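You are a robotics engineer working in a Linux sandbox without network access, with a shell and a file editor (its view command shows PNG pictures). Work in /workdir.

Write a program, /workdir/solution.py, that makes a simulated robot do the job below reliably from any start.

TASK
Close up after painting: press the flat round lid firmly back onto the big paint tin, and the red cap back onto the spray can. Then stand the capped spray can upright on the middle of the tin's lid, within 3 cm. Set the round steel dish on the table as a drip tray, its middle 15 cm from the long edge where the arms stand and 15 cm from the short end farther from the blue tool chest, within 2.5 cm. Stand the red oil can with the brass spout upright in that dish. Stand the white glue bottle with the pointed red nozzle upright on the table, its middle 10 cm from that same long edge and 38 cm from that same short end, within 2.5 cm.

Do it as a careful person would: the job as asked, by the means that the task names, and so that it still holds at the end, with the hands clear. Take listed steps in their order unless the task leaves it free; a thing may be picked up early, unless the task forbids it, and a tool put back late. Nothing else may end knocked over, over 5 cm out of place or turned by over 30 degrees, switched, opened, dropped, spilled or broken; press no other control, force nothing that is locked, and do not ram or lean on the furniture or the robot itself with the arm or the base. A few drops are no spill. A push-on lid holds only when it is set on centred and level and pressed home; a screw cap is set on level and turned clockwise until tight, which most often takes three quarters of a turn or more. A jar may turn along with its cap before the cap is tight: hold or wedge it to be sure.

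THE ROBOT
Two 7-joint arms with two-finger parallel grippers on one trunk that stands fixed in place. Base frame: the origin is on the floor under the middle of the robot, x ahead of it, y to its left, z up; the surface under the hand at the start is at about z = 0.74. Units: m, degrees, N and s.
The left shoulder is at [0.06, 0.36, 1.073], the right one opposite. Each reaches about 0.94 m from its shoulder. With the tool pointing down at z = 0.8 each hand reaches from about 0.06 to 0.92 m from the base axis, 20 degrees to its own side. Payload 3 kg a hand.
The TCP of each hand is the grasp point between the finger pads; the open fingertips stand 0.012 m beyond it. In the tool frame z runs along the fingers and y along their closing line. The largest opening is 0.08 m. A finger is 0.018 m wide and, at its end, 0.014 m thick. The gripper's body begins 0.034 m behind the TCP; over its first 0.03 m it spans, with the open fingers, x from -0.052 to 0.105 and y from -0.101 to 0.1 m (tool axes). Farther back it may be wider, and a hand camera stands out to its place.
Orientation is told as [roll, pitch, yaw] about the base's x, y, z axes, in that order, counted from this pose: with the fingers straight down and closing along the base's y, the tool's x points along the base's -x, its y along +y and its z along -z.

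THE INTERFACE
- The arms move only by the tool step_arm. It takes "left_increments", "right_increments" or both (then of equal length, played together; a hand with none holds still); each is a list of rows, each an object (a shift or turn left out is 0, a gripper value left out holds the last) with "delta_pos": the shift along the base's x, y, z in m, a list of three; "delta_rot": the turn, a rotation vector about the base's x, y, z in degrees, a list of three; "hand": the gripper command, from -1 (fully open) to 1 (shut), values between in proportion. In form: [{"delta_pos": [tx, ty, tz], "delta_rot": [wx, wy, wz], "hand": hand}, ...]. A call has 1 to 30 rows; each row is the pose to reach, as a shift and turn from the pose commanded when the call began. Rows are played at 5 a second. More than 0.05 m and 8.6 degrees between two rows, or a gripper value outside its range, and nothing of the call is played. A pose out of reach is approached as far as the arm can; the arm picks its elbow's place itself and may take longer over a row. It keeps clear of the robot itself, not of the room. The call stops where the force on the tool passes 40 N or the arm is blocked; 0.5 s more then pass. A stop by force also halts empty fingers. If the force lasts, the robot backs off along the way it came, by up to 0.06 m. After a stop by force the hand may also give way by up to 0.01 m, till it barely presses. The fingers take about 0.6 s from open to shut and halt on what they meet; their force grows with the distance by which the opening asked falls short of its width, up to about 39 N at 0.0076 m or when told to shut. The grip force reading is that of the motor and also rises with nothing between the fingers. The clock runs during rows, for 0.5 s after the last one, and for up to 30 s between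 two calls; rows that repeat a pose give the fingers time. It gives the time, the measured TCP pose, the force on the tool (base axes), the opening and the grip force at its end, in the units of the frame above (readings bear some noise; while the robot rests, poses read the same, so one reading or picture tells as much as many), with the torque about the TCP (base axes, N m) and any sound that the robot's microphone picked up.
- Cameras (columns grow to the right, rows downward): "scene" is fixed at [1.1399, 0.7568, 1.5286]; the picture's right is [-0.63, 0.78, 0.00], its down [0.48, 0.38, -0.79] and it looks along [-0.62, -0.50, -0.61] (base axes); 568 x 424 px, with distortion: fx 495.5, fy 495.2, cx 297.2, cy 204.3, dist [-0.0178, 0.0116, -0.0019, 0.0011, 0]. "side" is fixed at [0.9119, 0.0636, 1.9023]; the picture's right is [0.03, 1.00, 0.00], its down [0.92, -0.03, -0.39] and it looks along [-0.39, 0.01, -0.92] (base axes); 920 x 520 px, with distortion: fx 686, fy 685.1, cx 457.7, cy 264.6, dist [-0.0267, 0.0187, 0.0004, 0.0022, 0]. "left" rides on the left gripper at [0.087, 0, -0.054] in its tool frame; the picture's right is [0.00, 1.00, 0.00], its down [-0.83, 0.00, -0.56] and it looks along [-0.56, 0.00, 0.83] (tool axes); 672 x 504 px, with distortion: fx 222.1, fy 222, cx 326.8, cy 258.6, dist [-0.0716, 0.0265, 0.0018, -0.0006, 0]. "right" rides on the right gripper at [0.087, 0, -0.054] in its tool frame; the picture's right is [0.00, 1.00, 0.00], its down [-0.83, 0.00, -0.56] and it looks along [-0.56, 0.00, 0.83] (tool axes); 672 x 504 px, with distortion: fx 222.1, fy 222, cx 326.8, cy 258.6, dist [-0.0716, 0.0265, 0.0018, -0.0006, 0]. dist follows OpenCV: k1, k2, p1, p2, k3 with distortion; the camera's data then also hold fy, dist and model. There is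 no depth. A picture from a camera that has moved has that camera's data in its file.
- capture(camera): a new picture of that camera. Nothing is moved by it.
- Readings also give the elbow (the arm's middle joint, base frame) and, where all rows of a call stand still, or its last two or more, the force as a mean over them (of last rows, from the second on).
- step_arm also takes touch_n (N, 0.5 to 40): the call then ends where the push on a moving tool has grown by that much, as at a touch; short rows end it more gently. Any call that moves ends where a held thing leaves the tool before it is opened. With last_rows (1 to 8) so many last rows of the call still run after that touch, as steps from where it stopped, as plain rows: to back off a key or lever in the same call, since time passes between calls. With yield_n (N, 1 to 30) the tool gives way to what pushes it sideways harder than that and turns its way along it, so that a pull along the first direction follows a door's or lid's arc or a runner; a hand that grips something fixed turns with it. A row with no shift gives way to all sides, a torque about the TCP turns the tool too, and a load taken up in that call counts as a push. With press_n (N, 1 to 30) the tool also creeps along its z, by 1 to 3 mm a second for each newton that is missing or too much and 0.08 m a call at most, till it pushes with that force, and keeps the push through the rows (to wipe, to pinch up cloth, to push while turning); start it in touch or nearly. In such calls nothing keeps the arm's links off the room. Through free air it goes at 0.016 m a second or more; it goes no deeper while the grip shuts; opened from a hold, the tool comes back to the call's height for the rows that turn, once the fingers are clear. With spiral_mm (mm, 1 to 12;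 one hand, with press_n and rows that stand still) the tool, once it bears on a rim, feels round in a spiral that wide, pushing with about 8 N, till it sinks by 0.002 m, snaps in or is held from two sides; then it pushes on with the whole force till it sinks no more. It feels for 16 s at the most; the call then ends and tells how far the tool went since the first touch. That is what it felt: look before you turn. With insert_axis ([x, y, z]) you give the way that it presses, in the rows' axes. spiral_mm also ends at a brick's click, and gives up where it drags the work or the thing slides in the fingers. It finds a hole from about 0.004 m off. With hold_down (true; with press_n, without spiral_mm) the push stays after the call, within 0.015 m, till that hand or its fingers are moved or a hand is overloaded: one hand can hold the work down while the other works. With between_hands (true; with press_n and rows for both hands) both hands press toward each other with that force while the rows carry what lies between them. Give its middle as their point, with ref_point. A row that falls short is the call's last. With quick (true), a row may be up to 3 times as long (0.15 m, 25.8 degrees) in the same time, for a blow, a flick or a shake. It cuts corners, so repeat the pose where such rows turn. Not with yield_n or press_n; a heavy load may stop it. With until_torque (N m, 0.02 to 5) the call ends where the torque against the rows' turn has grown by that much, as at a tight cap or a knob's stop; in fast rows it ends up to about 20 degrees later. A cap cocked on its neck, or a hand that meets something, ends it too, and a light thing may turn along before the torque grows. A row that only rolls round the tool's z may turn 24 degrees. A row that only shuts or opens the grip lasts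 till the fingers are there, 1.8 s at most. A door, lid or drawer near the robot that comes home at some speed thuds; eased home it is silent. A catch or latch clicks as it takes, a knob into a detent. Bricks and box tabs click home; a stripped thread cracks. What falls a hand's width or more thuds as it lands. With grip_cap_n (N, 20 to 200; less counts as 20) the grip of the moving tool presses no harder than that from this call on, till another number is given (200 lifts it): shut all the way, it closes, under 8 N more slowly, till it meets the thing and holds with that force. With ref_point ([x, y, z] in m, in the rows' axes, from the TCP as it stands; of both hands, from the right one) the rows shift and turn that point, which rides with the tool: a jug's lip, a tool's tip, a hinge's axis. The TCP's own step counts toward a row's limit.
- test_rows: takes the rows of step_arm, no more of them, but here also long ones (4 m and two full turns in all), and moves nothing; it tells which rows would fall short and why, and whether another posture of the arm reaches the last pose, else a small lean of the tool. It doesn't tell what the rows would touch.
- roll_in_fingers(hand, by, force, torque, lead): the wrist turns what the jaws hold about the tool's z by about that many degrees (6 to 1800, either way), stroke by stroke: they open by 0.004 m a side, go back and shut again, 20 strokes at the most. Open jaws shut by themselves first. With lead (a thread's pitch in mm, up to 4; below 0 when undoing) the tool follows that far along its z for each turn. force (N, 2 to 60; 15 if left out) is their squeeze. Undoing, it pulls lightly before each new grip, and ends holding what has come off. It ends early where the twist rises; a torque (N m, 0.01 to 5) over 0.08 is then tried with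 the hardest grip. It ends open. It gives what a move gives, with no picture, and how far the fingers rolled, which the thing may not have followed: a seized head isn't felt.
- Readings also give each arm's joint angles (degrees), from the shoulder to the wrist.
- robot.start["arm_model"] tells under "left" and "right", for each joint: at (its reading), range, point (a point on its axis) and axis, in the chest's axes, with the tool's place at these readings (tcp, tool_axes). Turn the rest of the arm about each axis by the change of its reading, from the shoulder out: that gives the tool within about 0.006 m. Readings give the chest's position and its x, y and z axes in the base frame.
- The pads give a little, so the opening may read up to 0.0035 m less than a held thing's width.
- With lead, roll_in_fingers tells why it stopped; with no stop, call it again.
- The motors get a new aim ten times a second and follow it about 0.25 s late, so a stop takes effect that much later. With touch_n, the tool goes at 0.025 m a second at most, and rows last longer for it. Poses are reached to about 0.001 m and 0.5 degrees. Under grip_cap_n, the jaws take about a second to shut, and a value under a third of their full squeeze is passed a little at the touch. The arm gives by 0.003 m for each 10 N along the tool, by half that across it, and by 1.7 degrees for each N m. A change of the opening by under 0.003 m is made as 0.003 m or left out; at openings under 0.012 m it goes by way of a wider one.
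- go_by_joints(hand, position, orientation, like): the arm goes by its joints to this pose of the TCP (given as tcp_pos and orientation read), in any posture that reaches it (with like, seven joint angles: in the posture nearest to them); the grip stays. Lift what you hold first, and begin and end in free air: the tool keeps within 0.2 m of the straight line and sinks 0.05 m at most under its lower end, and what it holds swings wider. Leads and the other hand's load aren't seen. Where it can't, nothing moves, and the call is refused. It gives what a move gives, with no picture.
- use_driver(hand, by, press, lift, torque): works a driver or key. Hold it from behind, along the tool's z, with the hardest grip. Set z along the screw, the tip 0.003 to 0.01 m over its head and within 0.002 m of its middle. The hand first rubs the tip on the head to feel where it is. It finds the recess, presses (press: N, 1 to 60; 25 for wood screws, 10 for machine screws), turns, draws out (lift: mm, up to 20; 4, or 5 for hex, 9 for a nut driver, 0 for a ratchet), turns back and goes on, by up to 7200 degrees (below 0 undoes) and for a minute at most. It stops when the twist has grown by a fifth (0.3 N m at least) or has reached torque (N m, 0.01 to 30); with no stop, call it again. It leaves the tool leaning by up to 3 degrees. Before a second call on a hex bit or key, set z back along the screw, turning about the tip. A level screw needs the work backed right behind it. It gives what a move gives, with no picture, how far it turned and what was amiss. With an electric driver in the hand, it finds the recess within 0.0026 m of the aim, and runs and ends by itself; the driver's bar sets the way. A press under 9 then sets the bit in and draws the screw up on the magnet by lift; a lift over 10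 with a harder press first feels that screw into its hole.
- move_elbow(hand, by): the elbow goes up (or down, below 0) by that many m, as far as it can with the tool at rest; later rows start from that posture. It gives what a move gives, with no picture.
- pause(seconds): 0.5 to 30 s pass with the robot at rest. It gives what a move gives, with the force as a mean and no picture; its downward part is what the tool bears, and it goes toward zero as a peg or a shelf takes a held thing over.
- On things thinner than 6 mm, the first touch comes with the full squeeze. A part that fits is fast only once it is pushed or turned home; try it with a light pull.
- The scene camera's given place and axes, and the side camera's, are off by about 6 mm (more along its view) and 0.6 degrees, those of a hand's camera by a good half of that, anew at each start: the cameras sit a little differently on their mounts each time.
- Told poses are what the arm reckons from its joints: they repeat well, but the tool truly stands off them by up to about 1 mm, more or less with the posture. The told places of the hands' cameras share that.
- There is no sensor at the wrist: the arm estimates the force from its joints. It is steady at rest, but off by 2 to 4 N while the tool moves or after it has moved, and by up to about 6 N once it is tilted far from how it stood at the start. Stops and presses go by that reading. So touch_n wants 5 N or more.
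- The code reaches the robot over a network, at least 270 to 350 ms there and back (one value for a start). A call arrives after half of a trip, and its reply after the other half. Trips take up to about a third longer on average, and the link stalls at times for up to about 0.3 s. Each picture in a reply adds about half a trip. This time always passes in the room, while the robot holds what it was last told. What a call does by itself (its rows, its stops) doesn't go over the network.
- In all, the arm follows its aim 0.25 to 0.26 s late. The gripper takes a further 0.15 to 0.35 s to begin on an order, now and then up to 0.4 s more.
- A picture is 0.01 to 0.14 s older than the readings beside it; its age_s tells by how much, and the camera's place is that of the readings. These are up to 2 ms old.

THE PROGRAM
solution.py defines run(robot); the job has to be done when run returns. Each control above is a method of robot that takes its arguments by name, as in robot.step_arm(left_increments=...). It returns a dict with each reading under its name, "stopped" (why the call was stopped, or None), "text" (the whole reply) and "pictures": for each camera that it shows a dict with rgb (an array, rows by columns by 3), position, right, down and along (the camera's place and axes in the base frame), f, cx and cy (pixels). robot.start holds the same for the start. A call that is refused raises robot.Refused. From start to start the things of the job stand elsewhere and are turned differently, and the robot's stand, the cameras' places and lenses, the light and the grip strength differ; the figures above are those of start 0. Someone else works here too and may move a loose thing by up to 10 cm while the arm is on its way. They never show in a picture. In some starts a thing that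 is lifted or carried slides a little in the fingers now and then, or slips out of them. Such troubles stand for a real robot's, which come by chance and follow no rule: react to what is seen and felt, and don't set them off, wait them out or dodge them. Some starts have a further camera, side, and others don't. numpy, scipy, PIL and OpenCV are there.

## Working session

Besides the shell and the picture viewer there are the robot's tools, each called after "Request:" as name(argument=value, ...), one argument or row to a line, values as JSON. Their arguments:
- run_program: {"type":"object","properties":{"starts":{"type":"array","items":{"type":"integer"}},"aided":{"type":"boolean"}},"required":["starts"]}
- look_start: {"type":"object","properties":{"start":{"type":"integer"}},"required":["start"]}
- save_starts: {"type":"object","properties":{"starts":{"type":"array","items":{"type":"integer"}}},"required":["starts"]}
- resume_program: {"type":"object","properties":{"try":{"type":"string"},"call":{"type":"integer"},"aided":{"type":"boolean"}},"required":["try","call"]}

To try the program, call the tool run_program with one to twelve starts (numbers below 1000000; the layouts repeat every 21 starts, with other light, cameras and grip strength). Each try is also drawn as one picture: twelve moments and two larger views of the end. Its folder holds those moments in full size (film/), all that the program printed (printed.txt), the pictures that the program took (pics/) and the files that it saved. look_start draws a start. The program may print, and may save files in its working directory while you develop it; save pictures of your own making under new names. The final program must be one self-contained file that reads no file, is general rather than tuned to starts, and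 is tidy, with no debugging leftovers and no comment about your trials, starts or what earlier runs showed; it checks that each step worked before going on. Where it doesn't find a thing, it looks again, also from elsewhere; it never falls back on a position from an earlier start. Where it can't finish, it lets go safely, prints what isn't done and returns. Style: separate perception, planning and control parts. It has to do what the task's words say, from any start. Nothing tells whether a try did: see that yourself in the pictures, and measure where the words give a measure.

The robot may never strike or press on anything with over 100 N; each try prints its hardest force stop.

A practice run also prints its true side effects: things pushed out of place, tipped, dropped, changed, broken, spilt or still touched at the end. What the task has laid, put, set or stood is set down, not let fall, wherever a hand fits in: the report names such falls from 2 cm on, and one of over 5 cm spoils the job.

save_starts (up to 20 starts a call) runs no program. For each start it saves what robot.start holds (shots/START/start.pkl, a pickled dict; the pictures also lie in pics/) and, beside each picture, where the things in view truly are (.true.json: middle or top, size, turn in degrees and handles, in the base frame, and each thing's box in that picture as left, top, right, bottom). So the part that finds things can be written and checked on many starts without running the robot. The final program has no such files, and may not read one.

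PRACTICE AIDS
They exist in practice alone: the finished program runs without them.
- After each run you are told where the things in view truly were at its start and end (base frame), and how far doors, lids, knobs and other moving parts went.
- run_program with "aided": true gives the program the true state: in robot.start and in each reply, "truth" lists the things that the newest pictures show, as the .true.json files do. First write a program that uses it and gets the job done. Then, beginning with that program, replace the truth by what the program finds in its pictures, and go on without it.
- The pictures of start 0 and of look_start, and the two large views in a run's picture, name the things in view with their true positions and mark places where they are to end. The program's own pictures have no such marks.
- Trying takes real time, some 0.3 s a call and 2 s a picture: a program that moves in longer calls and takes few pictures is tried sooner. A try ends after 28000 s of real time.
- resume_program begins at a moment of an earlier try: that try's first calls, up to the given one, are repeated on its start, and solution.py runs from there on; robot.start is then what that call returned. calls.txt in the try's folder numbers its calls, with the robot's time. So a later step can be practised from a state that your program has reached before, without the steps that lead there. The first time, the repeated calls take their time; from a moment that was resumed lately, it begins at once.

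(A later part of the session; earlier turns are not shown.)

```bash
cd /workdir/dev; cat mk.sh; wc -l src/*; cat src/e_job.py
```

```text
#!/bin/bash
# mk.sh [extra files...]: build solution.py
cd /workdir/dev; cat src/a_shapes.py src/b_see.py src/c_plan.py src/d_control.py src/e_job.py "$@" > ../solution.py; python3 -m pyflakes ../solution.py 2>/dev/null | head; python3 -c "exec(open('/workdir/solution.py').read())"; wc -l ../solution.py
  184 src/a_shapes.py
  609 src/b_see.py
  490 src/c_plan.py
  196 src/d_control.py
  509 src/e_job.py
 1988 total
# ======================================================================================
# The job
# ======================================================================================

# The steps in their order, by the thing that each one moves.
STEPS = {
    "lid": "press the lid onto the paint tin",
    "cap": "press the cap onto the spray can",
    "capped can": "stand the capped spray can on the tin's lid",
    "dish": "set the dish in its place",
    "oil": "stand the oil can in the dish",
    "glue": "stand the glue bottle in its place",
}
CLOSED_BY = {"lid": "closed tin", "cap": "capped can"}
TABLE_PLACES = {"dish": (0.15, 0.15), "glue": (0.10, 0.38)}
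NEAR_ENOUGH = {"capped can": 0.02, "dish": 0.016, "oil": 0.022, "glue": 0.016}
MAX_ATTEMPTS, MAX_HINDRANCES = 8, 4
HOVER = 0.08
LID_STROKE = 0.11
# How high over its support a thing is held while the cameras check both.
CHECK_HEIGHT = {"can": 0.07, "closed tin": 0.04, "dish": 0.055, "table": 0.03}

PARK = {"left": np.array([0.43, 0.76, 1.14, 0, 0, -35]), "right": np.array([0.43, -0.76, 1.14, 0, 0, 45])}
# Pairs of poses, left and right, from which the hands' cameras see the table from all sides.
SURVEY = np.array([((0.46, 0.25, 1.09, 0, 20, 0), (0.42, -0.30, 1.06, 0, 20, 0)),
                   ((0.68, 0.24, 1.09, 0, -5, 40), (0.62, -0.34, 1.06, 0, 0, 55)),
                   ((0.66, 0.46, 1.09, 0, 10, -25), (0.64, -0.08, 1.08, 0, 5, 0)),
                   ((0.52, 0.48, 1.06, 0, 0, -75), (0.48, -0.02, 1.08, 0, 10, -55))])
# The pair from which they look far out along the table, each to its own side.
OUTLOOK = np.array([(0.52, 0.62, 1.14, 0, -25, 30), (0.52, -0.62, 1.14, 0, -25, -30)])


def needed_for(name):
    """The things that a step works on: the one it moves, and the one that it goes on."""
    return {name, SEATS[name][0]} if name in SEATS else {name}


class Job:
    """Takes the steps in their order, checks each one, and takes again whatever has not worked."""

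    def __init__(self, robot):
        self.link = Link(robot)
        self.world = World()
        self.planner = Planner(robot.start, self.world)
        self.arms = {hand: Arm(self.link, hand) for hand in HANDS}
        self.cameras = {name: Camera() for name in (*HANDS, *robot.start["pictures"])}
        self.fixed_cameras = [name for name in self.cameras if name not in HANDS]
        self.grip = None
        self.fallen, self.abandoned = set(), set()
        self.hindrances = 0

    # ---- The order of work ----

    def do(self):
        self.survey()
        attempts = dict.fromkeys(STEPS, 0)
        for _ in range(3):
            while name := next((name for name in self.workable() if attempts[name] < MAX_ATTEMPTS), None):
                attempts[name] += 1
                self.attempt(self.take_step, name)
            if self.attempt(self.inspect) and not self.workable():
                return

    def attempt(self, action, *arguments):
        try:
            self.find_lost_things()
            action(*arguments)
            return True
        except Trouble as trouble:
            print(f"Trouble: {trouble}")
            self.hindrances += isinstance(trouble, Hindered)
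            with contextlib.suppress(Trouble):
                self.recover(trouble)
        if self.hindrances >= MAX_HINDRANCES:
            raise Trouble("the arms keep being stopped on their way")
        return False

    def goal(self, name):
        if name in TABLE_PLACES:
            return Goal(self.world.table.place(*TABLE_PLACES[name]))
        return Goal(self.world.seat(name), SEATS[name][0], self.goal("glue").foot if name == "oil" else None)

    def is_done(self, name):
        things = self.world.things
        if name in CLOSED_BY:
            return CLOSED_BY[name] in self.world.obstacles
        if not needed_for(name) <= things.keys() or name in self.fallen or self.holder(name):
            return False
        return things[name].tilt < 5 and np.linalg.norm(things[name].foot - self.goal(name).foot) < NEAR_ENOUGH[name]

    def undone(self):
        return [name for name in STEPS if not self.is_done(name)]

    def workable(self):
        """The steps not done whose things are there, and have not been given up for lost."""
        return [name for name in self.undone() if needed_for(name) <= self.world.obstacles.keys() - self.abandoned]

    def holder(self, name):
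        return next((arm for arm in self.arms.values() if arm.load and arm.load.name == name), None)

    def take_step(self, name):
        if not self.holder(name):
            self.empty_hands()
        if name == "lid":
            self.close_tin()
        elif name == "cap":
            self.cap_can()
        elif not self.is_done(name):
            self.leave(self.bring(name, lambda: self.goal(name)))

    def inspect(self):
        """Take the hands clear and see that everything is still where it was left."""
        self.empty_hands()
        self.park()
        self.world.refresh(self.look(*self.cameras), list(self.world.things))

    def recover(self, trouble):
        """Bring what is known about the hands' loads up to date after trouble."""
        if self.link.heard("pop"):
            self.note_pop()
        for arm in self.arms.values():
            if arm.load and (isinstance(trouble, Slipped) or not self.grip.holds(arm.gap)):
                self.note_fall(arm)
        if self.holder("cap") and "can" in self.world.lost:
            self.look_under_cap(self.holder("cap"))
        if isinstance(trouble, (Hindered, NoWay)):
            self.empty_hands()
            self.park()

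    def note_fall(self, arm):
        self.world.note_standing(arm.load.carried_to(arm.pose))
        self.world.lose(arm.load.name)
        self.fallen.add(arm.load.name)
        arm.release(self.grip.opening)
        arm.shift(0.05 * UP)
        self.link.call("pause", seconds=2)
        if self.link.heard("pop"):
            self.note_pop()

    def look_under_cap(self, arm):
        """See whether the lifted cap is on after all, and has taken the can along."""
        load = Thing("can", arm.load.point(0, -CAN_SHOULDER), arm.load.axes)
        can = load.carried_to(arm.pose)
        if self.world.adopt([self.world.refined(self.look(arm.hand, *self.fixed_cameras), can, LOOSE)], 0.6):
            self.world.join("capped can", "can", "cap")
            arm.load = replace(load, name="capped can")

    def note_pop(self):
        """The cap has come off the can; a hand that held them may still hold one of the two."""
        self.link.sounds.clear()
        arm = self.holder("capped can")
        if arm:
            self.world.note_standing(arm.load.carried_to(arm.pose))
        self.world.split("capped can", "can", "cap")
        if arm:
            name, height = ("cap", CAN_SHOULDER) if np.linalg.norm(arm.load.foot) > CAN_SHOULDER else ("can", 0)
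            arm.load = Thing(name, arm.load.point(0, height), arm.load.axes)
            self.world.believe(arm.load.carried_to(arm.pose))

    # ---- Looking ----

    def look(self, *cameras):
        robot = np.vstack([self.planner.arms[hand].body_balls(np.radians(arm.reading("joint angles")), arm.gap)
                           for hand, arm in self.arms.items()])
        return [View(self.link.picture(name), self.cameras[name], name in HANDS, robot) for name in cameras]

    def look_from(self, poses, cameras=HANDS):
        move_together(self.link, dict(zip(self.arms.values(), poses)))
        return self.look(*cameras)

    def survey(self):
        """Look the table over, and again from other poses while something is missing."""
        views, outlooks = [], []
        for rise, turn in ((0, 0), (0.06, 30), (0.06, -30)):
            change = [0, 0, rise, 0, 0, turn]
            for poses in SURVEY + change:
                views += self.look_from(poses)
            outlooks += self.look_from(OUTLOOK + change)
            views += self.look_from(PARK.values(), self.fixed_cameras)
            chest = find_chest(outlooks)
            if chest is not None and self.world.discover(views, chest):
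                break
        if self.world.table is None:
            raise Trouble("the table's edges or the blue tool chest were not found")

    def watch(self, arm, *focus):
        """Look with this arm's camera and the fixed ones, and bring what is known up to date.

        It is trouble if a thing in focus is gone. Returns whether the arm's load was measured.
        """
        views = self.look(*([arm.hand] if arm else []), *self.fixed_cameras)
        held = arm.load.name if arm and arm.load else None
        if held:
            self.world.believe(arm.load.carried_to(arm.pose))
        measured = held in focus and self.world.refresh_held(views, held, arm.pose)
        if measured:
            arm.load = self.world.things[held].relative_to(arm.pose)
        self.world.refresh(views, focus, held)
        return measured

    def look_round(self, place):
        """Views of a place from several sides, taken with the nearest free hand."""
        arm = min((arm for arm in self.arms.values() if not arm.load),
                  key=lambda arm: level_distance(place, self.planner.arms[arm.hand].shoulder))
        views = []
        for pose in self.planner.lookouts(arm.hand, place):
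            with contextlib.suppress(NoWay):
                self.reach_for(arm, pose, FULL_GAP)
                views += self.look(arm.hand)
        self.park()
        return views + self.look(*self.fixed_cameras)

    def find_lost_things(self):
        """Look from where the hands are, then from all round; a quick look or a wide search must be surer."""
        for name in sorted(self.world.lost.keys() - self.abandoned, key=lambda name: (name in SEATS, name)):
            place = self.world.lost[name].foot
            nearest = min(HANDS, key=lambda hand: level_distance(self.arms[hand].aim, place))
            if not self.world.seek(self.look(nearest, *self.fixed_cameras), name, 0.25, 1.2):
                self.empty_hands()
                views = self.look_round(place)
                if not (self.world.seek(views, name, 0.25, 1.0) or self.world.seek(views, name, 0.75, 1.3)):
                    print(f"The {name} is nowhere to be seen.")
                    self.abandoned.add(name)

    # ---- Getting about ----

    def park(self, but=None):
        for hand, arm in self.arms.items():
            if arm is not but and level_distance(arm.aim, PARK[hand]) > 0.02:
                self.go(arm, PARK[hand])

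    def go(self, arm, pose, gap=None, ignore=(), may_unwind=True):
        """Take a clear route to the pose; an arm that runs into its joints' ends is unwound and goes on."""
        try:
            arm.move(self.planner.route(arm.hand, arm.aim, pose, max(arm.gap, gap or 0), arm.load, ignore), gap=gap)
        except FellShort:
            if not may_unwind:
                raise
            free = self.planner.unwinding(arm.hand, arm.aim, arm.reading("joint angles"), arm.gap, arm.load)
            arm.take_posture(free, self.planner.arms[arm.hand].posture(free))
            self.go(arm, pose, gap, ignore, may_unwind=False)

    def travel(self, arm, pose, gap=None, ignore=()):
        self.park(but=arm)
        self.go(arm, pose, gap, ignore)

    def reach_for(self, arm, pose, gap):
        """Take an empty hand to a new place of work, in the posture that the planner reckons with."""
        kinematics = self.planner.arms[arm.hand]
        if np.abs(arm.reading("joint angles") - kinematics.posture(pose))[:3].max() > 35:
            self.travel(arm, kinematics.ready_pose(pose), gap)
            with contextlib.suppress(Trouble):
                arm.take_posture(arm.aim, kinematics.posture(arm.aim))
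        self.travel(arm, pose, gap)

    # ---- Picking up and setting down ----

    def close_on(self, arm, thing, grip):
        arm.set_gap(0)
        if not grip.holds(arm.gap):
            gap = arm.gap
            arm.set_gap(grip.opening)
            raise Trouble(f"the fingers shut to {1000 * gap:.0f} mm, which is no hold on the {thing.name}")
        arm.load, self.grip = thing.relative_to(arm.pose), grip

    def pick(self, name, goal):
        """Take hold of a thing in a way that suits its goal. Returns the arm."""
        for _ in range(4):
            transfer = self.planner.transfer(self.world.thing(name), goal())
            if transfer is None:
                self.make_room(name, goal())
                raise Trouble(f"no hand has room to move the {name}")
            arm, planned = self.arms[transfer.hand], transfer.grip.pose
            self.reach_for(arm, shifted(planned, HOVER * UP), transfer.grip.opening)
            self.watch(arm, name)
            thing = self.world.thing(name)
            grip = min(grips_on(thing), key=lambda grip: pose_distance(grip.pose, planned))
            if pose_distance(grip.pose, planned) < 0.025 and level_distance(grip.pose, planned) < 0.008:
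                arm.move([shifted(grip.pose, rise * UP) for rise in (HOVER, HOVER / 2)], STEADY)
                self.watch(arm, name)
                if level_distance(self.world.thing(name).foot, thing.foot) < 0.006:
                    self.grasp(arm, thing, grip)
                    return arm
        raise Trouble(f"the {name} does not stay in one place")

    def grasp(self, arm, thing, grip):
        try:
            if arm.feel(grip.pose, 0.005) and pose_distance(arm.aim, grip.pose) > 0.008:
                arm.shift(HOVER / 2 * UP)
                raise Trouble(f"the hand met something on its way down to the {thing.name}")
            self.close_on(arm, thing, grip)
        except Trouble:
            self.planner.failed_grips.append(grip)
            raise

    def bring(self, name, goal):
        """Carry a thing to its goal, which may move meanwhile, and lower it till it rests. Returns the arm."""
        arm = self.holder(name) or self.pick(name, goal)
        hover = CHECK_HEIGHT[goal().support]
        for _ in range(4):
            cost, planned = self.planner.best_place(arm.hand, arm.aim, arm.load, self.grip.opening, goal())
            if not np.isfinite(cost):
                raise NoWay(f"the {arm.hand} hand has no room to set the {name} down")
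            self.travel(arm, shifted(planned, hover * UP))
            undone = self.undone()
            doubt = 0.015 if self.watch(arm, name, goal().support) else 0.04
            if self.undone() != undone:
                raise Trouble("something that was in its place has been moved")
            place = placing(planned, arm.load, goal().foot)
            if level_distance(place, planned) < 0.015:
                break
        else:
            raise Trouble(f"the place for the {name} keeps changing")
        arm.move(shifted(place, hover * UP))
        if not arm.feel(shifted(place, -0.015 * UP), 0.003) or arm.aim[2] > place[2] + doubt:
            arm.move(shifted(place, hover * UP))
            raise Trouble(f"the {name} did not come to rest at the height of its place")
        return arm

    def let_go(self, arm):
        """Open the fingers on a thing that stands, and draw the hand up."""
        thing = arm.load.carried_to(arm.pose)
        self.world.note_standing(thing)
        self.fallen.discard(thing.name)
        arm.release(self.grip.opening)
        arm.shift(HOVER * UP, STEADY)

    def leave(self, arm):
        name = arm.load.name
        self.let_go(arm)
        self.watch(arm, name)

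    def spare_goal(self, name, *keep_free):
        keep_free = [*keep_free, *(self.goal(name).foot for name in TABLE_PLACES)]
        return self.planner.spare_place(self.world.thing(name), keep_free)

    def set_aside(self, name):
        spare = self.spare_goal(name)
        self.leave(self.bring(name, lambda: spare))

    def make_room(self, name, goal):
        """Move a thing that can't be taken to its goal to a roomier place, or what is in its way; else look again."""
        thing = self.world.thing(name)
        for mover in filter(None, (self.planner.in_the_way(thing, goal), thing)):
            spare = self.spare_goal(mover.name, goal.foot, mover.foot)
            if self.planner.transfer(mover, spare):
                self.leave(self.bring(mover.name, lambda: spare))
                return
        self.world.refresh(self.look_round(thing.foot), [name])

    def put_down(self, arm):
        """Lower the load, if there is one, onto what is right below it."""
        if arm.load:
            height = arm.load.carried_to(arm.aim).foot[2] - TABLE_Z
            if arm.feel(shifted(arm.aim, -(height + 0.02) * UP), 0.005):
                self.let_go(arm)

    def empty_hands(self):
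        for arm in self.arms.values():
            try:
                if arm.load and arm.load.name == "lid":
                    self.lay_lid(arm, self.grip.pose)
                elif arm.load:
                    self.set_aside(arm.load.name)
            except (Hindered, NoWay):
                self.put_down(arm)
                raise

    def give_up(self):
        """Set down whatever is still held, and take the hands clear."""
        put_downs = [functools.partial(self.put_down, arm) for arm in self.arms.values()]
        for action in (self.empty_hands, *put_downs, self.park):
            with contextlib.suppress(Trouble):
                action()

    # ---- The cap ----

    def cap_can(self):
        if self.world.thing("can").tilt > 5:
            self.empty_hands()
            self.set_aside("can")
        arm = self.bring("cap", lambda: self.goal("cap"))
        for force in (22, 30):
            arm.bear_down(force, 1.6)
            if self.link.heard("snap"):
                self.let_go(arm)
                self.world.join("capped can", "can", "cap")
                return
        arm.shift(0.06 * UP)
        raise Trouble("the cap did not snap on")

    # ---- The lid ----

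    def close_tin(self):
        """The lid is too flat to grip where it lies: slide it over the table's edge and pinch it there."""
        arm = self.arms["left" if self.world.table.along[1] > 0 else "right"]
        if not arm.load and level_distance(self.world.thing("lid").foot, self.world.seat("lid")) > TIN_RADIUS:
            self.drag_lid(arm)
            self.pinch_lid(arm)
        if arm.load:
            self.carry_lid(arm)
        self.press_lid(arm)

    def fingertip_pose(self, arm, place, gap, ignore):
        """A pose with the fingertips just over a place."""
        poses = np.array([np.r_[place + 0.024 * UP, 0, -lean, yaw] for yaw in YAWS for lean in (0, 10, 20, 30, 42)])
        return self.planner.best_pose(arm.hand, poses, gap, -poses[:, 4] / 15, ignore)

    def drag_lid(self, arm):
        """The fingertips may creep ahead over the lid, so each stroke is short, slow and begins behind its middle."""
        gap, ignore = 0.04, ("lid", "table")
        pose = self.fingertip_pose(arm, self.world.thing("lid").foot, gap, ignore)
        self.reach_for(arm, shifted(pose, HOVER * UP), gap)
        path = None
        for _ in range(12):
            self.watch(arm, "lid")
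            lid, table = self.world.thing("lid"), self.world.table
            near = path is not None and level_distance(lid.foot, path[-1]) < 0.04
            path = path[-1:] if near else self.planner.lid_ledge(arm.hand, lid)
            slide = (path[0] - lid.foot) * (1 - UP)
            if len(path) == 1 and abs(slide @ table.inward) < 0.005 and abs(slide @ table.along) < 0.03:
                return
            slide = min(np.linalg.norm(slide), LID_STROKE) * unit(slide)
            pose = self.fingertip_pose(arm, lid.foot - 0.1 * slide + 0.01 * table.inward, gap, ignore)
            self.travel(arm, pose, gap, ("lid",))
            arm.feel(shifted(pose, -0.016 * UP), 0.003)
            arm.rub(12, slide, 2 * CREEP)
            self.world.note_standing(Thing("lid", lid.foot + slide))
            arm.shift(0.09 * UP)
        raise Trouble("the lid did not slide to the table's edge")

    def pinch_lid(self, arm):
        lid = self.world.thing("lid")
        pinch = self.planner.best_pose(arm.hand, self.planner.lid_pinches(arm.hand, lid.foot), 0.03,
                                       np.array([0, 0, 0.2]), ("lid", "table"), (0, 0.1, 0.2))
        ahead = tool_axes(pinch)[:, 2]
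        self.travel(arm, shifted(pinch, -0.055 * ahead), 0.03)
        self.watch(None)
        if level_distance(self.world.thing("lid").foot, lid.foot) > 0.01:
            raise Trouble("the lid has been moved")
        arm.move(shifted(pinch, -0.026 * ahead), GENTLE)
        arm.feel(pinch, 0.005)
        try:
            self.close_on(arm, lid, Grip(pinch, 0.025, LID_HEIGHT))
        except Trouble:
            arm.shift(-0.055 * ahead, GENTLE)
            raise

    def carry_lid(self, arm):
        for _ in range(4):
            self.travel(arm, shifted(self.planner.lid_laying(arm.hand, arm.load), 0.03 * UP))
            tin = self.world.thing("tin")
            self.watch(arm)
            if self.world.thing("tin") is tin:
                self.lay_lid(arm, shifted(arm.aim, -0.03 * UP))
                return
        raise Trouble("the tin does not stay in one place")

    def lay_lid(self, arm, pose):
        self.travel(arm, shifted(pose, 0.008 * UP))
        arm.feel(shifted(pose, 0.0005 * UP))
        self.world.note_standing(arm.load.carried_to(arm.pose))
        arm.release(self.grip.opening)
        arm.shift(-0.035 * tool_axes(pose)[:, 2], GENTLE)

    def seat_lid(self, arm):
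        """With shut fingers, slide the lid into its seat on the tin. Returns the pose over its middle."""
        for _ in range(8):
            seat = self.world.seat("lid")
            pose = self.fingertip_pose(arm, seat + LID_HEIGHT * UP, 0, ("lid", "tin"))
            self.reach_for(arm, shifted(pose, 0.07 * UP), 0)
            self.watch(arm, "lid")
            slide = (seat - self.world.thing("lid").foot) * (1 - UP)
            if level_distance(seat, self.world.seat("lid")) > 0:
                continue
            if np.linalg.norm(slide) > TIN_RADIUS:
                raise Trouble("the lid is not on the tin")
            if np.linalg.norm(slide) < 0.0027 or self.link.heard("snap"):
                break
            inside_rim = shifted(pose, -0.063 * unit(slide))
            arm.move([shifted(inside_rim, 0.02 * UP), inside_rim])
            arm.feel(shifted(inside_rim, -0.02 * UP))
            arm.rub(8, slide + min(0.002, 0.3 * np.linalg.norm(slide)) * unit(slide))
            self.world.note_standing(Thing("lid", seat))
            arm.shift(0.015 * UP)
        return pose

    def press_lid(self, arm):
        pose = self.seat_lid(arm)
        arm.move(pose)
        arm.feel(shifted(pose, -0.02 * UP))
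        arm.press_home((15, 25, 30, 33, 35, 37))
        arm.shift(HOVER * UP)
        if not self.link.heard("snap"):
            self.world.refresh(self.look_round(pose[:3]), ("tin", "lid"))
            raise Trouble("the lid did not snap home")
        self.link.sounds.clear()
        self.world.join("closed tin", "tin", "lid")


def run(robot):
    job = Job(robot)
    try:
        job.do()
    except Exception as trouble:  # Whatever ends the job, the hands are to be emptied safely.
        print(f"Trouble: {trouble}")
    job.give_up()
    for name in job.undone():
        print(f"Not done: {STEPS[name]}.")
```

```bash
cd /workdir/dev; cat src/c_plan.py
```

```text
# ======================================================================================
# Planning
# ======================================================================================

STAND_LOW, STAND_HIGH = np.array([-0.3, -0.51, 0.0]), np.array([0.15, 0.51, 0.745])
CLUTTER_HEIGHT = 0.045
CARRY_CLEARANCE = 0.028
MIN_ELBOW_BEND = 40.0
PINCH_DEPTH = 0.008
LID_OVERHANG = 0.047
SWEEP = 0.0058  # metres of path that a degree of turn counts for
YAWS = np.arange(-270.0, 271.0, 15.0)

# Holds across a thing's axis: the width, and for each hold the fingers' slant from the axis, the
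# height on the axis, how far short of the axis the TCP stays so that the palm is clear, and a cost.
CAP_HOLDS = [(0, 0.027, 0, 0), (12, 0.03, 0, 0.8), (24, 0.033, 0, 1.6), (36, 0.037, 0, 2.4), (50, 0.036, 0.004, 4)]
SIDE_HOLDS = [(90, 0.13, 0.006, 5), (90, 0.1, 0.006, 5.5), (105, 0.1, 0.012, 7)]
HOLDS = {
    "cap": (0.065, CAP_HOLDS + [(70, 0.032, 0.006, 7), (90, 0.03, 0.004, 7)]),
    "capped can": (0.065, [(slant, CAN_SHOULDER + height, short, cost) for slant, height, short, cost in CAP_HOLDS]
                   + SIDE_HOLDS),
    "can": (0.065, [(50, 0.141, 0, 0), (60, 0.141, 0, 0.3), *SIDE_HOLDS]),
    "glue": (0.029, [(slant, 0.1405, 0, ((slant - 25) / 42) ** 2) for slant in (38, 48, 60, 75, 90, 105)]),
}
# Room to leave under a carried thing that can slide far in the fingers without leaving them.
SAG = {"cap": 0.02, "capped can": 0.01}

# The gripper's body, cameras and wrist as balls in the tool frame: x, y, z, radius.
HAND_BALLS = np.array(
    [(0, y, -0.068, 0.032) for y in np.linspace(-0.072, 0.072, 7)]
    + [(x, y, -0.045, 0.011) for x in (-0.01, 0.01) for y in np.linspace(-0.091, 0.091, 11)]
    + [(0, y, -0.088, 0.016) for y in (-0.088, 0.088)]
    + [(-0.035, 0, -0.062, 0.026), (0.095, 0, -0.066, 0.028), (0.06, 0, -0.09, 0.018)]
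    + [(0, 0, z, 0.048) for z in (-0.125, -0.165, -0.205, -0.24)])
# One finger, from its pad outward.
FINGER_BALLS = np.array([(0, 0.008, 0.004, 0.008), (0, 0.01, -0.01, 0.009), (0, 0.015, -0.024, 0.012)])


class NoWay(Trouble):
    """No pose or route was found."""


class Kinematics:
    """One arm's forward and inverse kinematics, for many poses at a time."""

    def __init__(self, start, hand):
        model = start["arm_model"][hand]
        chest, chest_axes = np.array(start["chest position"]), np.array(start["chest axes"])
        self.rest = np.radians(model["at"])
        self.low, self.high = np.radians(model["range"]).T
        self.points = chest + np.array(model["point"]) @ chest_axes
        self.axes = unit(np.array(model["axis"]) @ chest_axes)
        self.tcp = chest + np.array(model["tcp"]) @ chest_axes
        self.tool = Rotation.from_matrix((np.array(model["tool_axes"]) @ chest_axes).T).as_matrix()
        self.shoulder = self.points[0]
        self.mirror = np.sign(self.axes[0, 2])

    def forward(self, joints):
        """The TCPs, the tools' axes, and a point on and the direction of each joint's axis."""
        turn, shift = np.tile(np.eye(3), (len(joints), 1, 1)), np.zeros((len(joints), 3))
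        points, axes = [], []
        for point, axis, angle in zip(self.points, self.axes, (joints - self.rest).T):
            points.append(turn @ point + shift)
            axes.append(turn @ axis)
            turn = turn @ Rotation.from_rotvec(np.outer(angle, axis)).as_matrix()
            shift = points[-1] - turn @ point
        return turn @ self.tcp + shift, turn @ self.tool, np.stack(points, 1), np.stack(axes, 1)

    def solve(self, poses):
        """Elbow-up joint angles for the poses, and the degrees left to a limit (below 0: out of reach)."""
        wanted = tool_axes(poses)
        way = bearing(poses[:, :3] - 0.2 * wanted[:, :, 2] - self.shoulder)
        joints = np.tile([0.0, 20.0, 0.0, 110.0, 0.0, 50.0, 0.0], (len(poses), 1))
        joints[:, 0], joints[:, 6] = self.mirror * way, self.mirror * (way - poses[:, 5])
        joints = np.radians(joints)
        for step in range(16):
            lean = min(1.0, step / 7)
            tcp, tool, points, axes = self.forward(joints)
            aim = tool_axes(poses * [1, 1, 1, lean, lean, 1])
            place = poses[:, :3] + 0.2 * (aim - wanted)[:, :, 2]
            twist = Rotation.from_matrix(aim @ tool.transpose(0, 2, 1)).as_rotvec()
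            error = np.hstack([place - tcp, 0.3 * twist])
            rates = np.concatenate([np.cross(axes, tcp[:, None] - points), 0.3 * axes], axis=2)
            normal = rates.transpose(0, 2, 1) @ rates + 1e-4 * np.eye(6)
            change = (rates @ np.linalg.solve(normal, error[..., None]))[..., 0]
            joints += change / np.maximum(1, np.abs(change).max(1, keepdims=True) / 0.5)
        room = np.degrees(np.minimum(joints - self.low, self.high - joints).min(1)) - 4
        room = np.minimum(room, np.degrees(joints[:, 3]) - MIN_ELBOW_BEND)
        return joints, np.where(np.linalg.norm(error, axis=1) < 1e-3, room, -1.0)

    def posture(self, pose):
        return np.degrees(self.solve(pose[None])[0][0])

    def ready_pose(self, pose):
        """A pose high in free air, with the arm pointing toward this pose."""
        way = bearing(pose[:3] - self.shoulder)
        return np.r_[self.shoulder + 0.56 * heading(way) + 0.12 * UP, 0, 0, np.clip(pose[5], way - 90, way + 90)]

    def forearm_balls(self, joints):
        _, _, points, axes = self.forward(joints)
        wrist, run, bulge = points[:, 5], points[:, 3] - points[:, 5], self.mirror * axes[:, 5]
        balls = [(0, 0, 0.055), (0.5, 0.02, 0.055), (0.65, 0, 0.06), (0.8, 0, 0.06), (1, 0, 0.07),
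                 (0, 0.08, 0.05), (0.15, 0.085, 0.04), (0.3, 0.07, 0.04)]
        centres = np.stack([wrist + share * run + out * bulge for share, out, _ in balls], axis=1)
        return centres, np.array([radius for _, _, radius in balls])

    def body_balls(self, joints, gap):
        """The whole arm as balls in the base frame, for one set of joint angles."""
        tcp, tool, points, _ = (part[0] for part in self.forward(joints[None]))
        hand = gripper_balls(gap)
        forearm, radii = self.forearm_balls(joints[None])
        upper_arm = np.vstack([np.linspace(points[3], points[1], 5), np.linspace(points[1], points[1] - 0.3 * UP, 4)])
        return np.vstack([np.c_[tcp + hand[:, :3] @ tool.T, hand[:, 3]], np.c_[forearm[0], radii],
                          np.c_[upper_arm, np.full(9, 0.075)]])


def gripper_balls(gap):
    finger = FINGER_BALLS + [0, gap / 2, 0, 0]
    return np.vstack([HAND_BALLS, finger, finger * [1, -1, 1, 1]])


def load_balls(load):
    """Small balls over the skin of the thing in the hand, if any (given in the tool frame)."""
    balls = [np.zeros((0, 4))]
    for a, b, radius in load.rods() if load else ():
        stations = np.linspace(a - SAG.get(load.name, 0) * load.axis, b, 2 + int(np.linalg.norm(b - a) / 0.025))
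        if radius > 0.01:
            ring = heading(np.linspace(0, 360, int(radius / 0.004), endpoint=False)) @ load.axes.T
            stations, radius = (stations[:, None] + radius * ring).reshape(-1, 3), 0.0
        balls.append(np.c_[stations, np.full(len(stations), radius)])
    return np.vstack(balls)


def outside_distance(*excesses):
    """Signed distance to a shape, from how far points lie beyond each of its square-set faces."""
    beyond = np.sqrt(sum(np.maximum(excess, 0) ** 2 for excess in excesses))
    return beyond + np.minimum(functools.reduce(np.maximum, excesses), 0)


def rod_distance(points, a, b, radius):
    offset = points - (a + b) / 2
    along = offset @ unit(b - a)
    across = np.sqrt(np.maximum(np.einsum("...i,...i", offset, offset) - along ** 2, 0))
    return outside_distance(across - radius, np.abs(along) - np.linalg.norm(b - a) / 2)


@dataclass(frozen=True, eq=False)
class Grip:
    """A way to hold a thing: the pose, the opening on the way in, the width held, and a cost."""
    pose: np.ndarray
    opening: float
    width: float
    cost: float = 0.0

    def holds(self, gap):
        return gap > 0.001 and abs(gap - self.width) < 0.006


@dataclass(frozen=True, eq=False)
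class Goal:
    """Where a thing is to stand, on what, and a place that its spout should not point at."""
    foot: np.ndarray
    support: str = "table"
    shun: np.ndarray = None


@dataclass(frozen=True, eq=False)
class Transfer:
    hand: str
    grip: Grip
    place: np.ndarray


def wall_grips(dish):
    return [Grip(np.r_[dish.point(0, 0.032) + 0.0695 * heading(yaw + 90 * side), -19 * side, 0, yaw], 0.036, 0.003)
            for yaw in YAWS for side in (1, -1)]


def spout_grips(oil):
    grips = []
    for station, roll, lean, flip in itertools.product((2, 3), range(-90, 91, 30), range(-90, 46, 15), (0, 180)):
        ahead, up = unit(SPOUT[station + 1] - SPOUT[station - 1])
        axes = oil.axes @ turned([roll * ahead, 0, roll * up]) @ turned([0, lean, 0]) @ turned(flip * UP) @ TOOL_DOWN
        cost = abs(lean + 5) / 30 + abs(roll) / 20 + 2 * (station - 2) + flip / 900
        grips += [Grip(pose_of(oil.point(*SPOUT[station]), axes, near_yaw), 0.05, 0.0085, cost)
                  for near_yaw in (-180, 180) if axes[2, 2] < -0.4]
    return grips


def axis_grips(thing):
    grips = []
    width, holds = HOLDS[thing.name]
    for slant, height, short, cost in holds:
        if thing.tilt < 5:
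            turns = [(0, -slant, yaw) for yaw in YAWS]
        else:
            turns = [(0, (thing.tilt - slant) * (-1) ** half_turns, bearing(thing.axis) + 180 * half_turns)
                     for half_turns in range(-2, 3)]
        poses = [np.r_[thing.point(0, height), turn] for turn in turns]
        for pose, roll in itertools.product(poses, (0,) if thing.tilt < 5 else (0, 20, -20)):
            pose = swung(pose, pose[:3], roll * thing.axis)
            grips.append(Grip(shifted(pose, -short * tool_axes(pose)[:, 2]), min(width + 0.04, FULL_GAP), width,
                              cost + abs(roll) / 10))
    return grips


def grips_on(thing):
    """The ways to hold a thing: the dish by its wall, the oil can by its spout, the rest across the axis."""
    if thing.name != "oil":
        return wall_grips(thing) if thing.name == "dish" else axis_grips(thing)
    grips = spout_grips(thing)
    balls, poses = gripper_balls(grips[0].opening), np.array([grip.pose for grip in grips])
    points = poses[:, None, :3] + balls[:, :3] @ tool_axes(poses).transpose(0, 2, 1)
    way_down = points + np.multiply.outer(np.arange(0, 0.06, 0.008), UP)[:, None, None]
    clearances = np.min([rod_distance(way_down, *rod) - balls[:, 3] for rod in thing.rods()], axis=(0, 1, 3))
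    return list(itertools.compress(grips, clearances > 0.002))


def placing(pose, load, foot):
    """The pose, turned as little as may be from this one, in which the load stands upright at foot."""
    pose = swung(pose, pose[:3], load.carried_to(pose).righting)
    return shifted(pose, foot - load.carried_to(pose).foot)


class Planner:
    """Chooses hands, grips and routes that the arms can reach and that keep clear of everything."""

    def __init__(self, start, world):
        self.arms = {hand: Kinematics(start, hand) for hand in HANDS}
        self.world = world
        self.failed_grips = []

    def clearances(self, points, radii, ignore):
        """For rows of balls: the least clearance of each row to each obstacle."""
        distances = [np.min([rod_distance(points, *rod) for rod in thing.rods()], axis=0)
                     for name, thing in self.world.obstacles.items() if name not in ignore]
        distances.append(outside_distance(*np.moveaxis(np.maximum(STAND_LOW - points, points - STAND_HIGH), -1, 0)))
        height = points[..., 2] - TABLE_Z
        if self.world.table is not None and "table" not in ignore:
            from_edge, from_end = self.world.table.measure(points)
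            distances.append(outside_distance(-from_edge, -from_end, height))
        if "clutter" not in ignore:
            distances.append(outside_distance(self.world.clutter_distance(points), height - CLUTTER_HEIGHT))
        return np.stack([(distance - radii).min(1) for distance in distances], axis=1)

    def hand_clearances(self, poses, gap, load, ignore):
        balls = np.vstack([gripper_balls(gap), load_balls(load)])
        points = poses[:, None, :3] + balls[:, :3] @ tool_axes(poses).transpose(0, 2, 1)
        return self.clearances(points, balls[:, 3], (*ignore, load and load.name))

    def survey(self, hand, poses, gap, load=None, ignore=()):
        """For each pose: the joints' room, and the clearance to each obstacle (rows by obstacles)."""
        joints, room = self.arms[hand].solve(poses)
        forearm = self.clearances(*self.arms[hand].forearm_balls(joints), (*ignore, load and load.name))
        return room, np.minimum(forearm, self.hand_clearances(poses, gap, load, ignore))

    def strain(self, hand, poses, gap, load=None, ignore=(), rises=(0.0, 0.04, 0.09)):
        """A cost for coming down to each pose from above; infinite where that can't be done."""
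        cost = np.zeros(len(poses))
        for rise in rises:
            live = np.isfinite(cost)
            if not live.any():
                break
            room, clearance = self.survey(hand, shifted(poses[live], rise * UP), gap, load, ignore)
            clearance = clearance.min(1)
            here = 3 * np.maximum(0, 1 - room / 25) ** 2 + 6 * np.maximum(0, 1 - clearance / 0.04) ** 2
            cost[live] = np.where((room > 0) & (clearance > 0.003), np.maximum(cost[live], here), np.inf)
        return cost

    def bumping(self, poses, gap, ignore):
        """An infinite cost for each pose in which the hand itself would touch something."""
        return np.where(self.hand_clearances(poses, gap, None, (*ignore, "clutter")).min(1) > 0.003, 0, np.inf)

    def twist(self, hand, poses):
        """A small cost for turning the hand away from where the arm points."""
        return np.abs(poses[:, 5] - bearing(poses[:, :3] - self.arms[hand].shoulder)) / 200

    def best_pose(self, hand, poses, gap, costs=0.0, ignore=(), rises=(0.0, 0.04, 0.09)):
        poses = np.array(poses)
        cost = costs + self.strain(hand, poses, gap, ignore=ignore, rises=rises) + self.twist(hand, poses)
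        if not np.isfinite(cost.min()):
            raise NoWay(f"the {hand} hand has no clear pose near {np.round(poses[0, :3], 2)}")
        return poses[np.argmin(cost)]

    def best_place(self, hand, pose, load, opening, goal, ignore=()):
        """The cost and the best pose with which to stand the load, now held at pose, at the goal."""
        turns = np.arange(-180.0, 181.0, 15.0)
        places = placing(pose, load, goal.foot) + np.outer(turns, [0, 0, 0, 0, 0, 1])
        places[:, :3] = goal.foot - tool_axes(places) @ load.foot
        cost = (self.strain(hand, places, opening, load, (*ignore, "table", goal.support))
                + self.bumping(places, opening, (*ignore, load.name)) + self.twist(hand, places) + np.abs(turns) / 200)
        if goal.shun is not None:
            cost += np.maximum(0, tool_axes(places) @ load.axes[:, 0] @ unit(goal.shun - goal.foot) - 0.3) * 2
        return cost.min(), places[np.argmin(cost)]

    def in_the_way(self, thing, goal):
        """A thing without which this one could be stood at the goal, and that can itself be moved; or None."""
        for other in self.world.others(thing.name):
            movable = other.name in (*HOLDS, "oil") or (other.name == "dish" and goal.support != "dish")
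            if movable and self.transfer(thing, goal, (other.name,)):
                return other
        return None

    def transfer(self, thing, goal, ignore=()):
        """The best hand, grip and end pose that stand the thing at the goal, or None."""
        grips = grips_on(thing)
        picks = np.array([grip.pose for grip in grips])
        close_by = (*ignore, thing.name, "table" if thing.tilt < 45 else "clutter")
        grip_costs = self.bumping(picks, grips[0].opening, (*ignore, thing.name))
        grip_costs += [grip.cost + sum(pose_distance(grip.pose, failed.pose) < 0.1 for failed in self.failed_grips)
                       for grip in grips]
        best, best_cost = None, np.inf
        for hand in HANDS:
            costs = (self.strain(hand, picks, grips[0].opening, ignore=close_by) + self.twist(hand, picks)
                     + grip_costs + level_distance(goal.foot, self.arms[hand].shoulder))
            for index in np.argsort(costs)[:60]:
                if costs[index] >= best_cost:
                    break
                grip = grips[index]
                cost, place = self.best_place(hand, grip.pose, thing.relative_to(grip.pose), grip.opening, goal, ignore)
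                if costs[index] + cost < best_cost:
                    best, best_cost = Transfer(hand, grip, place), costs[index] + cost
        return best

    def route(self, hand, start, goal, gap, load=None, ignore=()):
        """Waypoints from start to goal: up, across (round things or over them) and straight down."""
        end_room, end_clearance = self.survey(hand, np.array([start, goal]), gap, load, ignore)

        def roomy(poses, clearance, margin):
            allowed = [clear - 0.003 + 0.3 * level_distance(poses, end)[:, None]
                       for end, clear in zip((start, goal), end_clearance)]
            return (clearance >= np.minimum(margin, np.minimum(*allowed))).all(1)

        def passable(poses, margin):
            room, clearance = self.survey(hand, poses, gap, load, ignore)
            return roomy(poses, clearance, margin) & (room > min(0, end_room[0] - 1e-3))

        span = goal - start
        across = np.r_[unit(np.cross(UP, span[:3] + [1e-6, 0, 0])), 0, 0, 0]
        vias = [[]] + [[start + np.r_[share * span[:3], turn * span[3:]] + aside * across]
                       for share in (0.25, 0.5, 0.75) for turn in (0, share, 1)
                       for aside in (0, 0.06, -0.06, 0.12, -0.12, 0.2, -0.2)]
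        rises = np.outer(np.arange(0, 0.45, 0.01), [0, 0, 1, 0, 0, 0])
        for margin in (0.025, 0.012):
            ceilings = [end[2] + rises[np.logical_and.accumulate(passable(end + rises, margin)), 2].max(initial=0)
                        for end in (start, goal)]
            options = []
            for z, via in itertools.product(min(start[2], goal[2]) + rises[::2, 2], vias):
                first, last = (at_height(end, np.clip(z, end[2], top)) for end, top in zip((start, goal), ceilings))
                path = np.array([start, first, *(at_height(pose, max(pose[2], z)) for pose in via), last, goal])
                length = np.linalg.norm(np.diff(path[:, :3], axis=0), axis=1).sum()
                if via or z < max(ceilings) + 0.02:
                    options.append((length + 0.1 * len(via) + (z if load else 0), path))
            options.sort(key=lambda option: option[0])
            for batch in (options[:4], options[4:40], options[40:]):
                paths = [path for _, path in batch]
                probes = np.array([spread(path[1:-1], np.array([4, 2, 6, 3, 5, 1, 7]) / 8) for path in paths])
                hopeful = np.arange(len(paths))
                for probe in range(7):
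                    if len(hopeful):
                        poses = probes[hopeful, probe]
                        hopeful = hopeful[roomy(poses, self.hand_clearances(poses, gap, load, ignore), margin)]
                for path in (paths[index] for index in hopeful[::1 + len(hopeful) // 80]):
                    if passable(filled_in(path), margin).all():
                        low = self.lowered(path, gap, load, ignore) if load and abs(span[2]) < 0.1 else path
                        return (low if low is path or passable(filled_in(low), margin).all() else path)[1:]
        raise NoWay(f"the {hand} hand has no clear route to {np.round(goal[:3], 2)}")

    def lowered(self, path, gap, load, ignore):
        """The route with its crossing as low as is clear, so that a load that slips has not far to fall."""
        crossing = spread(path[1:-1], np.linspace(0, 1, 40))
        heights = np.linspace(crossing[:, 2], path[:, 2].min(), 20)
        clear = [self.hand_clearances(at_height(crossing, z), gap, load, ignore).min(1) > CARRY_CLEARANCE
                 for z in heights]
        floor = np.where(np.logical_and.accumulate(clear), heights, heights[0]).min(0)
        floor[[0, -1]] = np.maximum(floor[[0, -1]], path[[0, -1], 2])
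        stations = path_length(crossing)
        ramps = floor - 1.5 * np.abs(stations - stations[:, None])
        return np.vstack([path[0], at_height(crossing, ramps.max(1)), path[-1]])

    def unwinding(self, hand, start, joints, gap, load):
        """A pose near start to which the arm can swing, joint by joint, back into its usual posture."""
        arm = self.arms[hand]
        shifts = itertools.product((0, -0.1, 0.1), (0, -0.1, 0.1), (0, 0.1, 0.2, 0.3))
        poses = np.array([shifted(start, shift) for shift in shifts])
        postures, room = arm.solve(poses)
        best, best_room = None, 0
        for pose, posture in zip(poses[room > 0], postures[room > 0]):
            tcps, tools, _, _ = arm.forward(np.linspace(np.radians(joints), posture, 30))
            swing = np.array([pose_of(tcp, tool, 0) for tcp, tool in zip(tcps, tools)])
            clearance = np.minimum(self.hand_clearances(swing, gap, load, ()).min(1), 0.1)
            if clearance.min() >= min(clearance[0], 0.02) and clearance.mean() > best_room:
                best, best_room = pose, clearance.mean()
        if best is None:
            raise NoWay(f"the {hand} arm has no room to unwind")
        return best

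    def lid_pinches(self, hand, middle):
        """Poses that pinch, from the side, the part of the lid that overhangs the long edge."""
        side = self.arms[hand].mirror
        ways = bearing(self.world.table.inward) + side * np.array([20.0, 27.0, 34.0])
        places = at_height(middle, TABLE_Z + LID_HEIGHT / 2) - (LID_RADIUS - PINCH_DEPTH) * heading(ways)
        return np.array([np.r_[place, 90 * side, 0, way - 90 * side] for place, way in zip(places, ways)])

    def lid_ledge(self, hand, lid):
        """The waypoints along which to slide the lid until it overhangs where the hand can pinch it."""
        table = self.world.table
        from_edge, from_end = table.measure(lid.foot)
        best, best_cost = None, np.inf
        for slide in np.arange(-0.2, 0.45, 0.03):
            ledge = table.place(LID_RADIUS - LID_OVERHANG, from_end + slide)
            pinches = self.lid_pinches(hand, ledge)
            pinches[:, :3] -= 0.05 * tool_axes(pinches)[:, :, 2]
            reach = self.strain(hand, pinches, 0.03, ignore=("lid", "table"), rises=(0, 0.1, 0.2)).min()
            bends = ((0.05, from_end + slide / 2), (0.05, from_end), (from_edge, from_end + slide))
            for via in [[]] + [[table.place(*bend)] for bend in bends]:
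                path = np.array([lid.foot, *via, ledge])
                trail = np.vstack([np.linspace(a, b, 12) for a, b in zip(path, path[1:])])
                free = self.floor_room(trail, ("lid",)) - LID_RADIUS
                cost = reach + 3 * abs(slide) + 0.2 * len(via) + 300 * max(0, min(0.015, free[0]) - free.min())
                if cost < best_cost:
                    best, best_cost = path[1:], cost
        if best is None:
            raise NoWay("there is no place along the table's edge where the lid can be pinched")
        return best

    def lid_laying(self, hand, lid_in_hand):
        """The pose that lays the pinched lid on the tin's rim, the lower finger just clear of the wall."""
        side, tin = self.arms[hand].mirror, self.world.things["tin"]
        ways = side * np.arange(-30.0, 121.0, 10.0)
        places = tin.point(0, TIN_HEIGHT + LID_HEIGHT / 2) - (TIN_RADIUS + FINGERTIP + 0.005) * heading(ways)
        poses = np.array([np.r_[place, 90 * side, 0, way - 90 * side] for place, way in zip(places, ways)])
        backed = np.c_[places - 0.04 * heading(ways), poses[:, 3:]]
        cost = (self.strain(hand, poses, 0.03, lid_in_hand, ("tin", "clutter"), rises=(0, 0.04))
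                + self.strain(hand, backed, 0.03, ignore=("tin", "lid", "clutter")) + np.abs(side * ways - 45) / 60)
        if not np.isfinite(cost.min()):
            raise NoWay("the hand has no room to lay the lid on the tin")
        return poses[np.argmin(cost)]

    def floor_room(self, places, ignore):
        """How far places on the table are from whatever else stands there."""
        room = [self.world.clutter_distance(places)]
        for name, thing in self.world.obstacles.items():
            if name not in ignore:
                room += [level_distance(places, point) - radius
                         for a, b, radius in thing.rods() for point in np.linspace(a, b, 4)]
        return np.min(room, axis=0)

    def lookouts(self, hand, place):
        """Poses from which the hand's camera looks at a place from different sides."""
        facing = bearing(place - self.arms[hand].shoulder)
        for yaw in (facing - 75, facing, facing + 75):
            stand_offs = itertools.product((0.05, 0.12), (0, 0.1, 0.2, 0.35), (0.28, 0.35, 0.43))
            poses = np.array([np.r_[place - back * heading(yaw) - short * heading(facing) + height * UP, 0, 0, yaw]
                              for back, short, height in stand_offs])
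            distances = np.linalg.norm(poses[:, :3] - place, axis=1)
            with contextlib.suppress(NoWay):
                yield self.best_pose(hand, poses, FULL_GAP, 10 * distances, rises=(0,))

    def spare_place(self, thing, keep_free):
        """The nearest roomy place on the table for a thing that has to wait."""
        places = self.world.table_places(thing.foot, 0.5, 0.02)
        room = np.min([self.floor_room(places, (thing.name,)), np.minimum(*self.world.table.measure(places)) + 0.05,
                       *(level_distance(places, place) - DISH_RADIUS for place in keep_free)], axis=0)
        crowding = np.maximum(0, radius_of(thing.name) + 0.08 - room)
        return Goal(places[np.argmin(level_distance(places, thing.foot) + 10 * crowding)])


def path_length(path):
    """The running length of a path of poses; a turn counts as the sweep of a point far out on the hand."""
    steps = np.diff(path, axis=0)
    sizes = np.maximum(np.linalg.norm(steps[:, :3], axis=1), np.linalg.norm(steps[:, 3:], axis=1) * SWEEP)
    return np.r_[0, np.cumsum(sizes + 1e-9)]


def pose_distance(a, b):
    return path_length(np.array([a, b]))[-1]


def spread(path, shares):
    """The poses at these shares of a path's length."""
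    lengths = path_length(path)
    return np.stack([np.interp(shares * lengths[-1], lengths, column) for column in np.transpose(path)], axis=1)


def filled_in(path):
    """The path's waypoints, and poses close together all along it."""
    return np.vstack([path, spread(path, np.linspace(0, 1, 2 + int(path_length(path)[-1] / 0.012)))])
```

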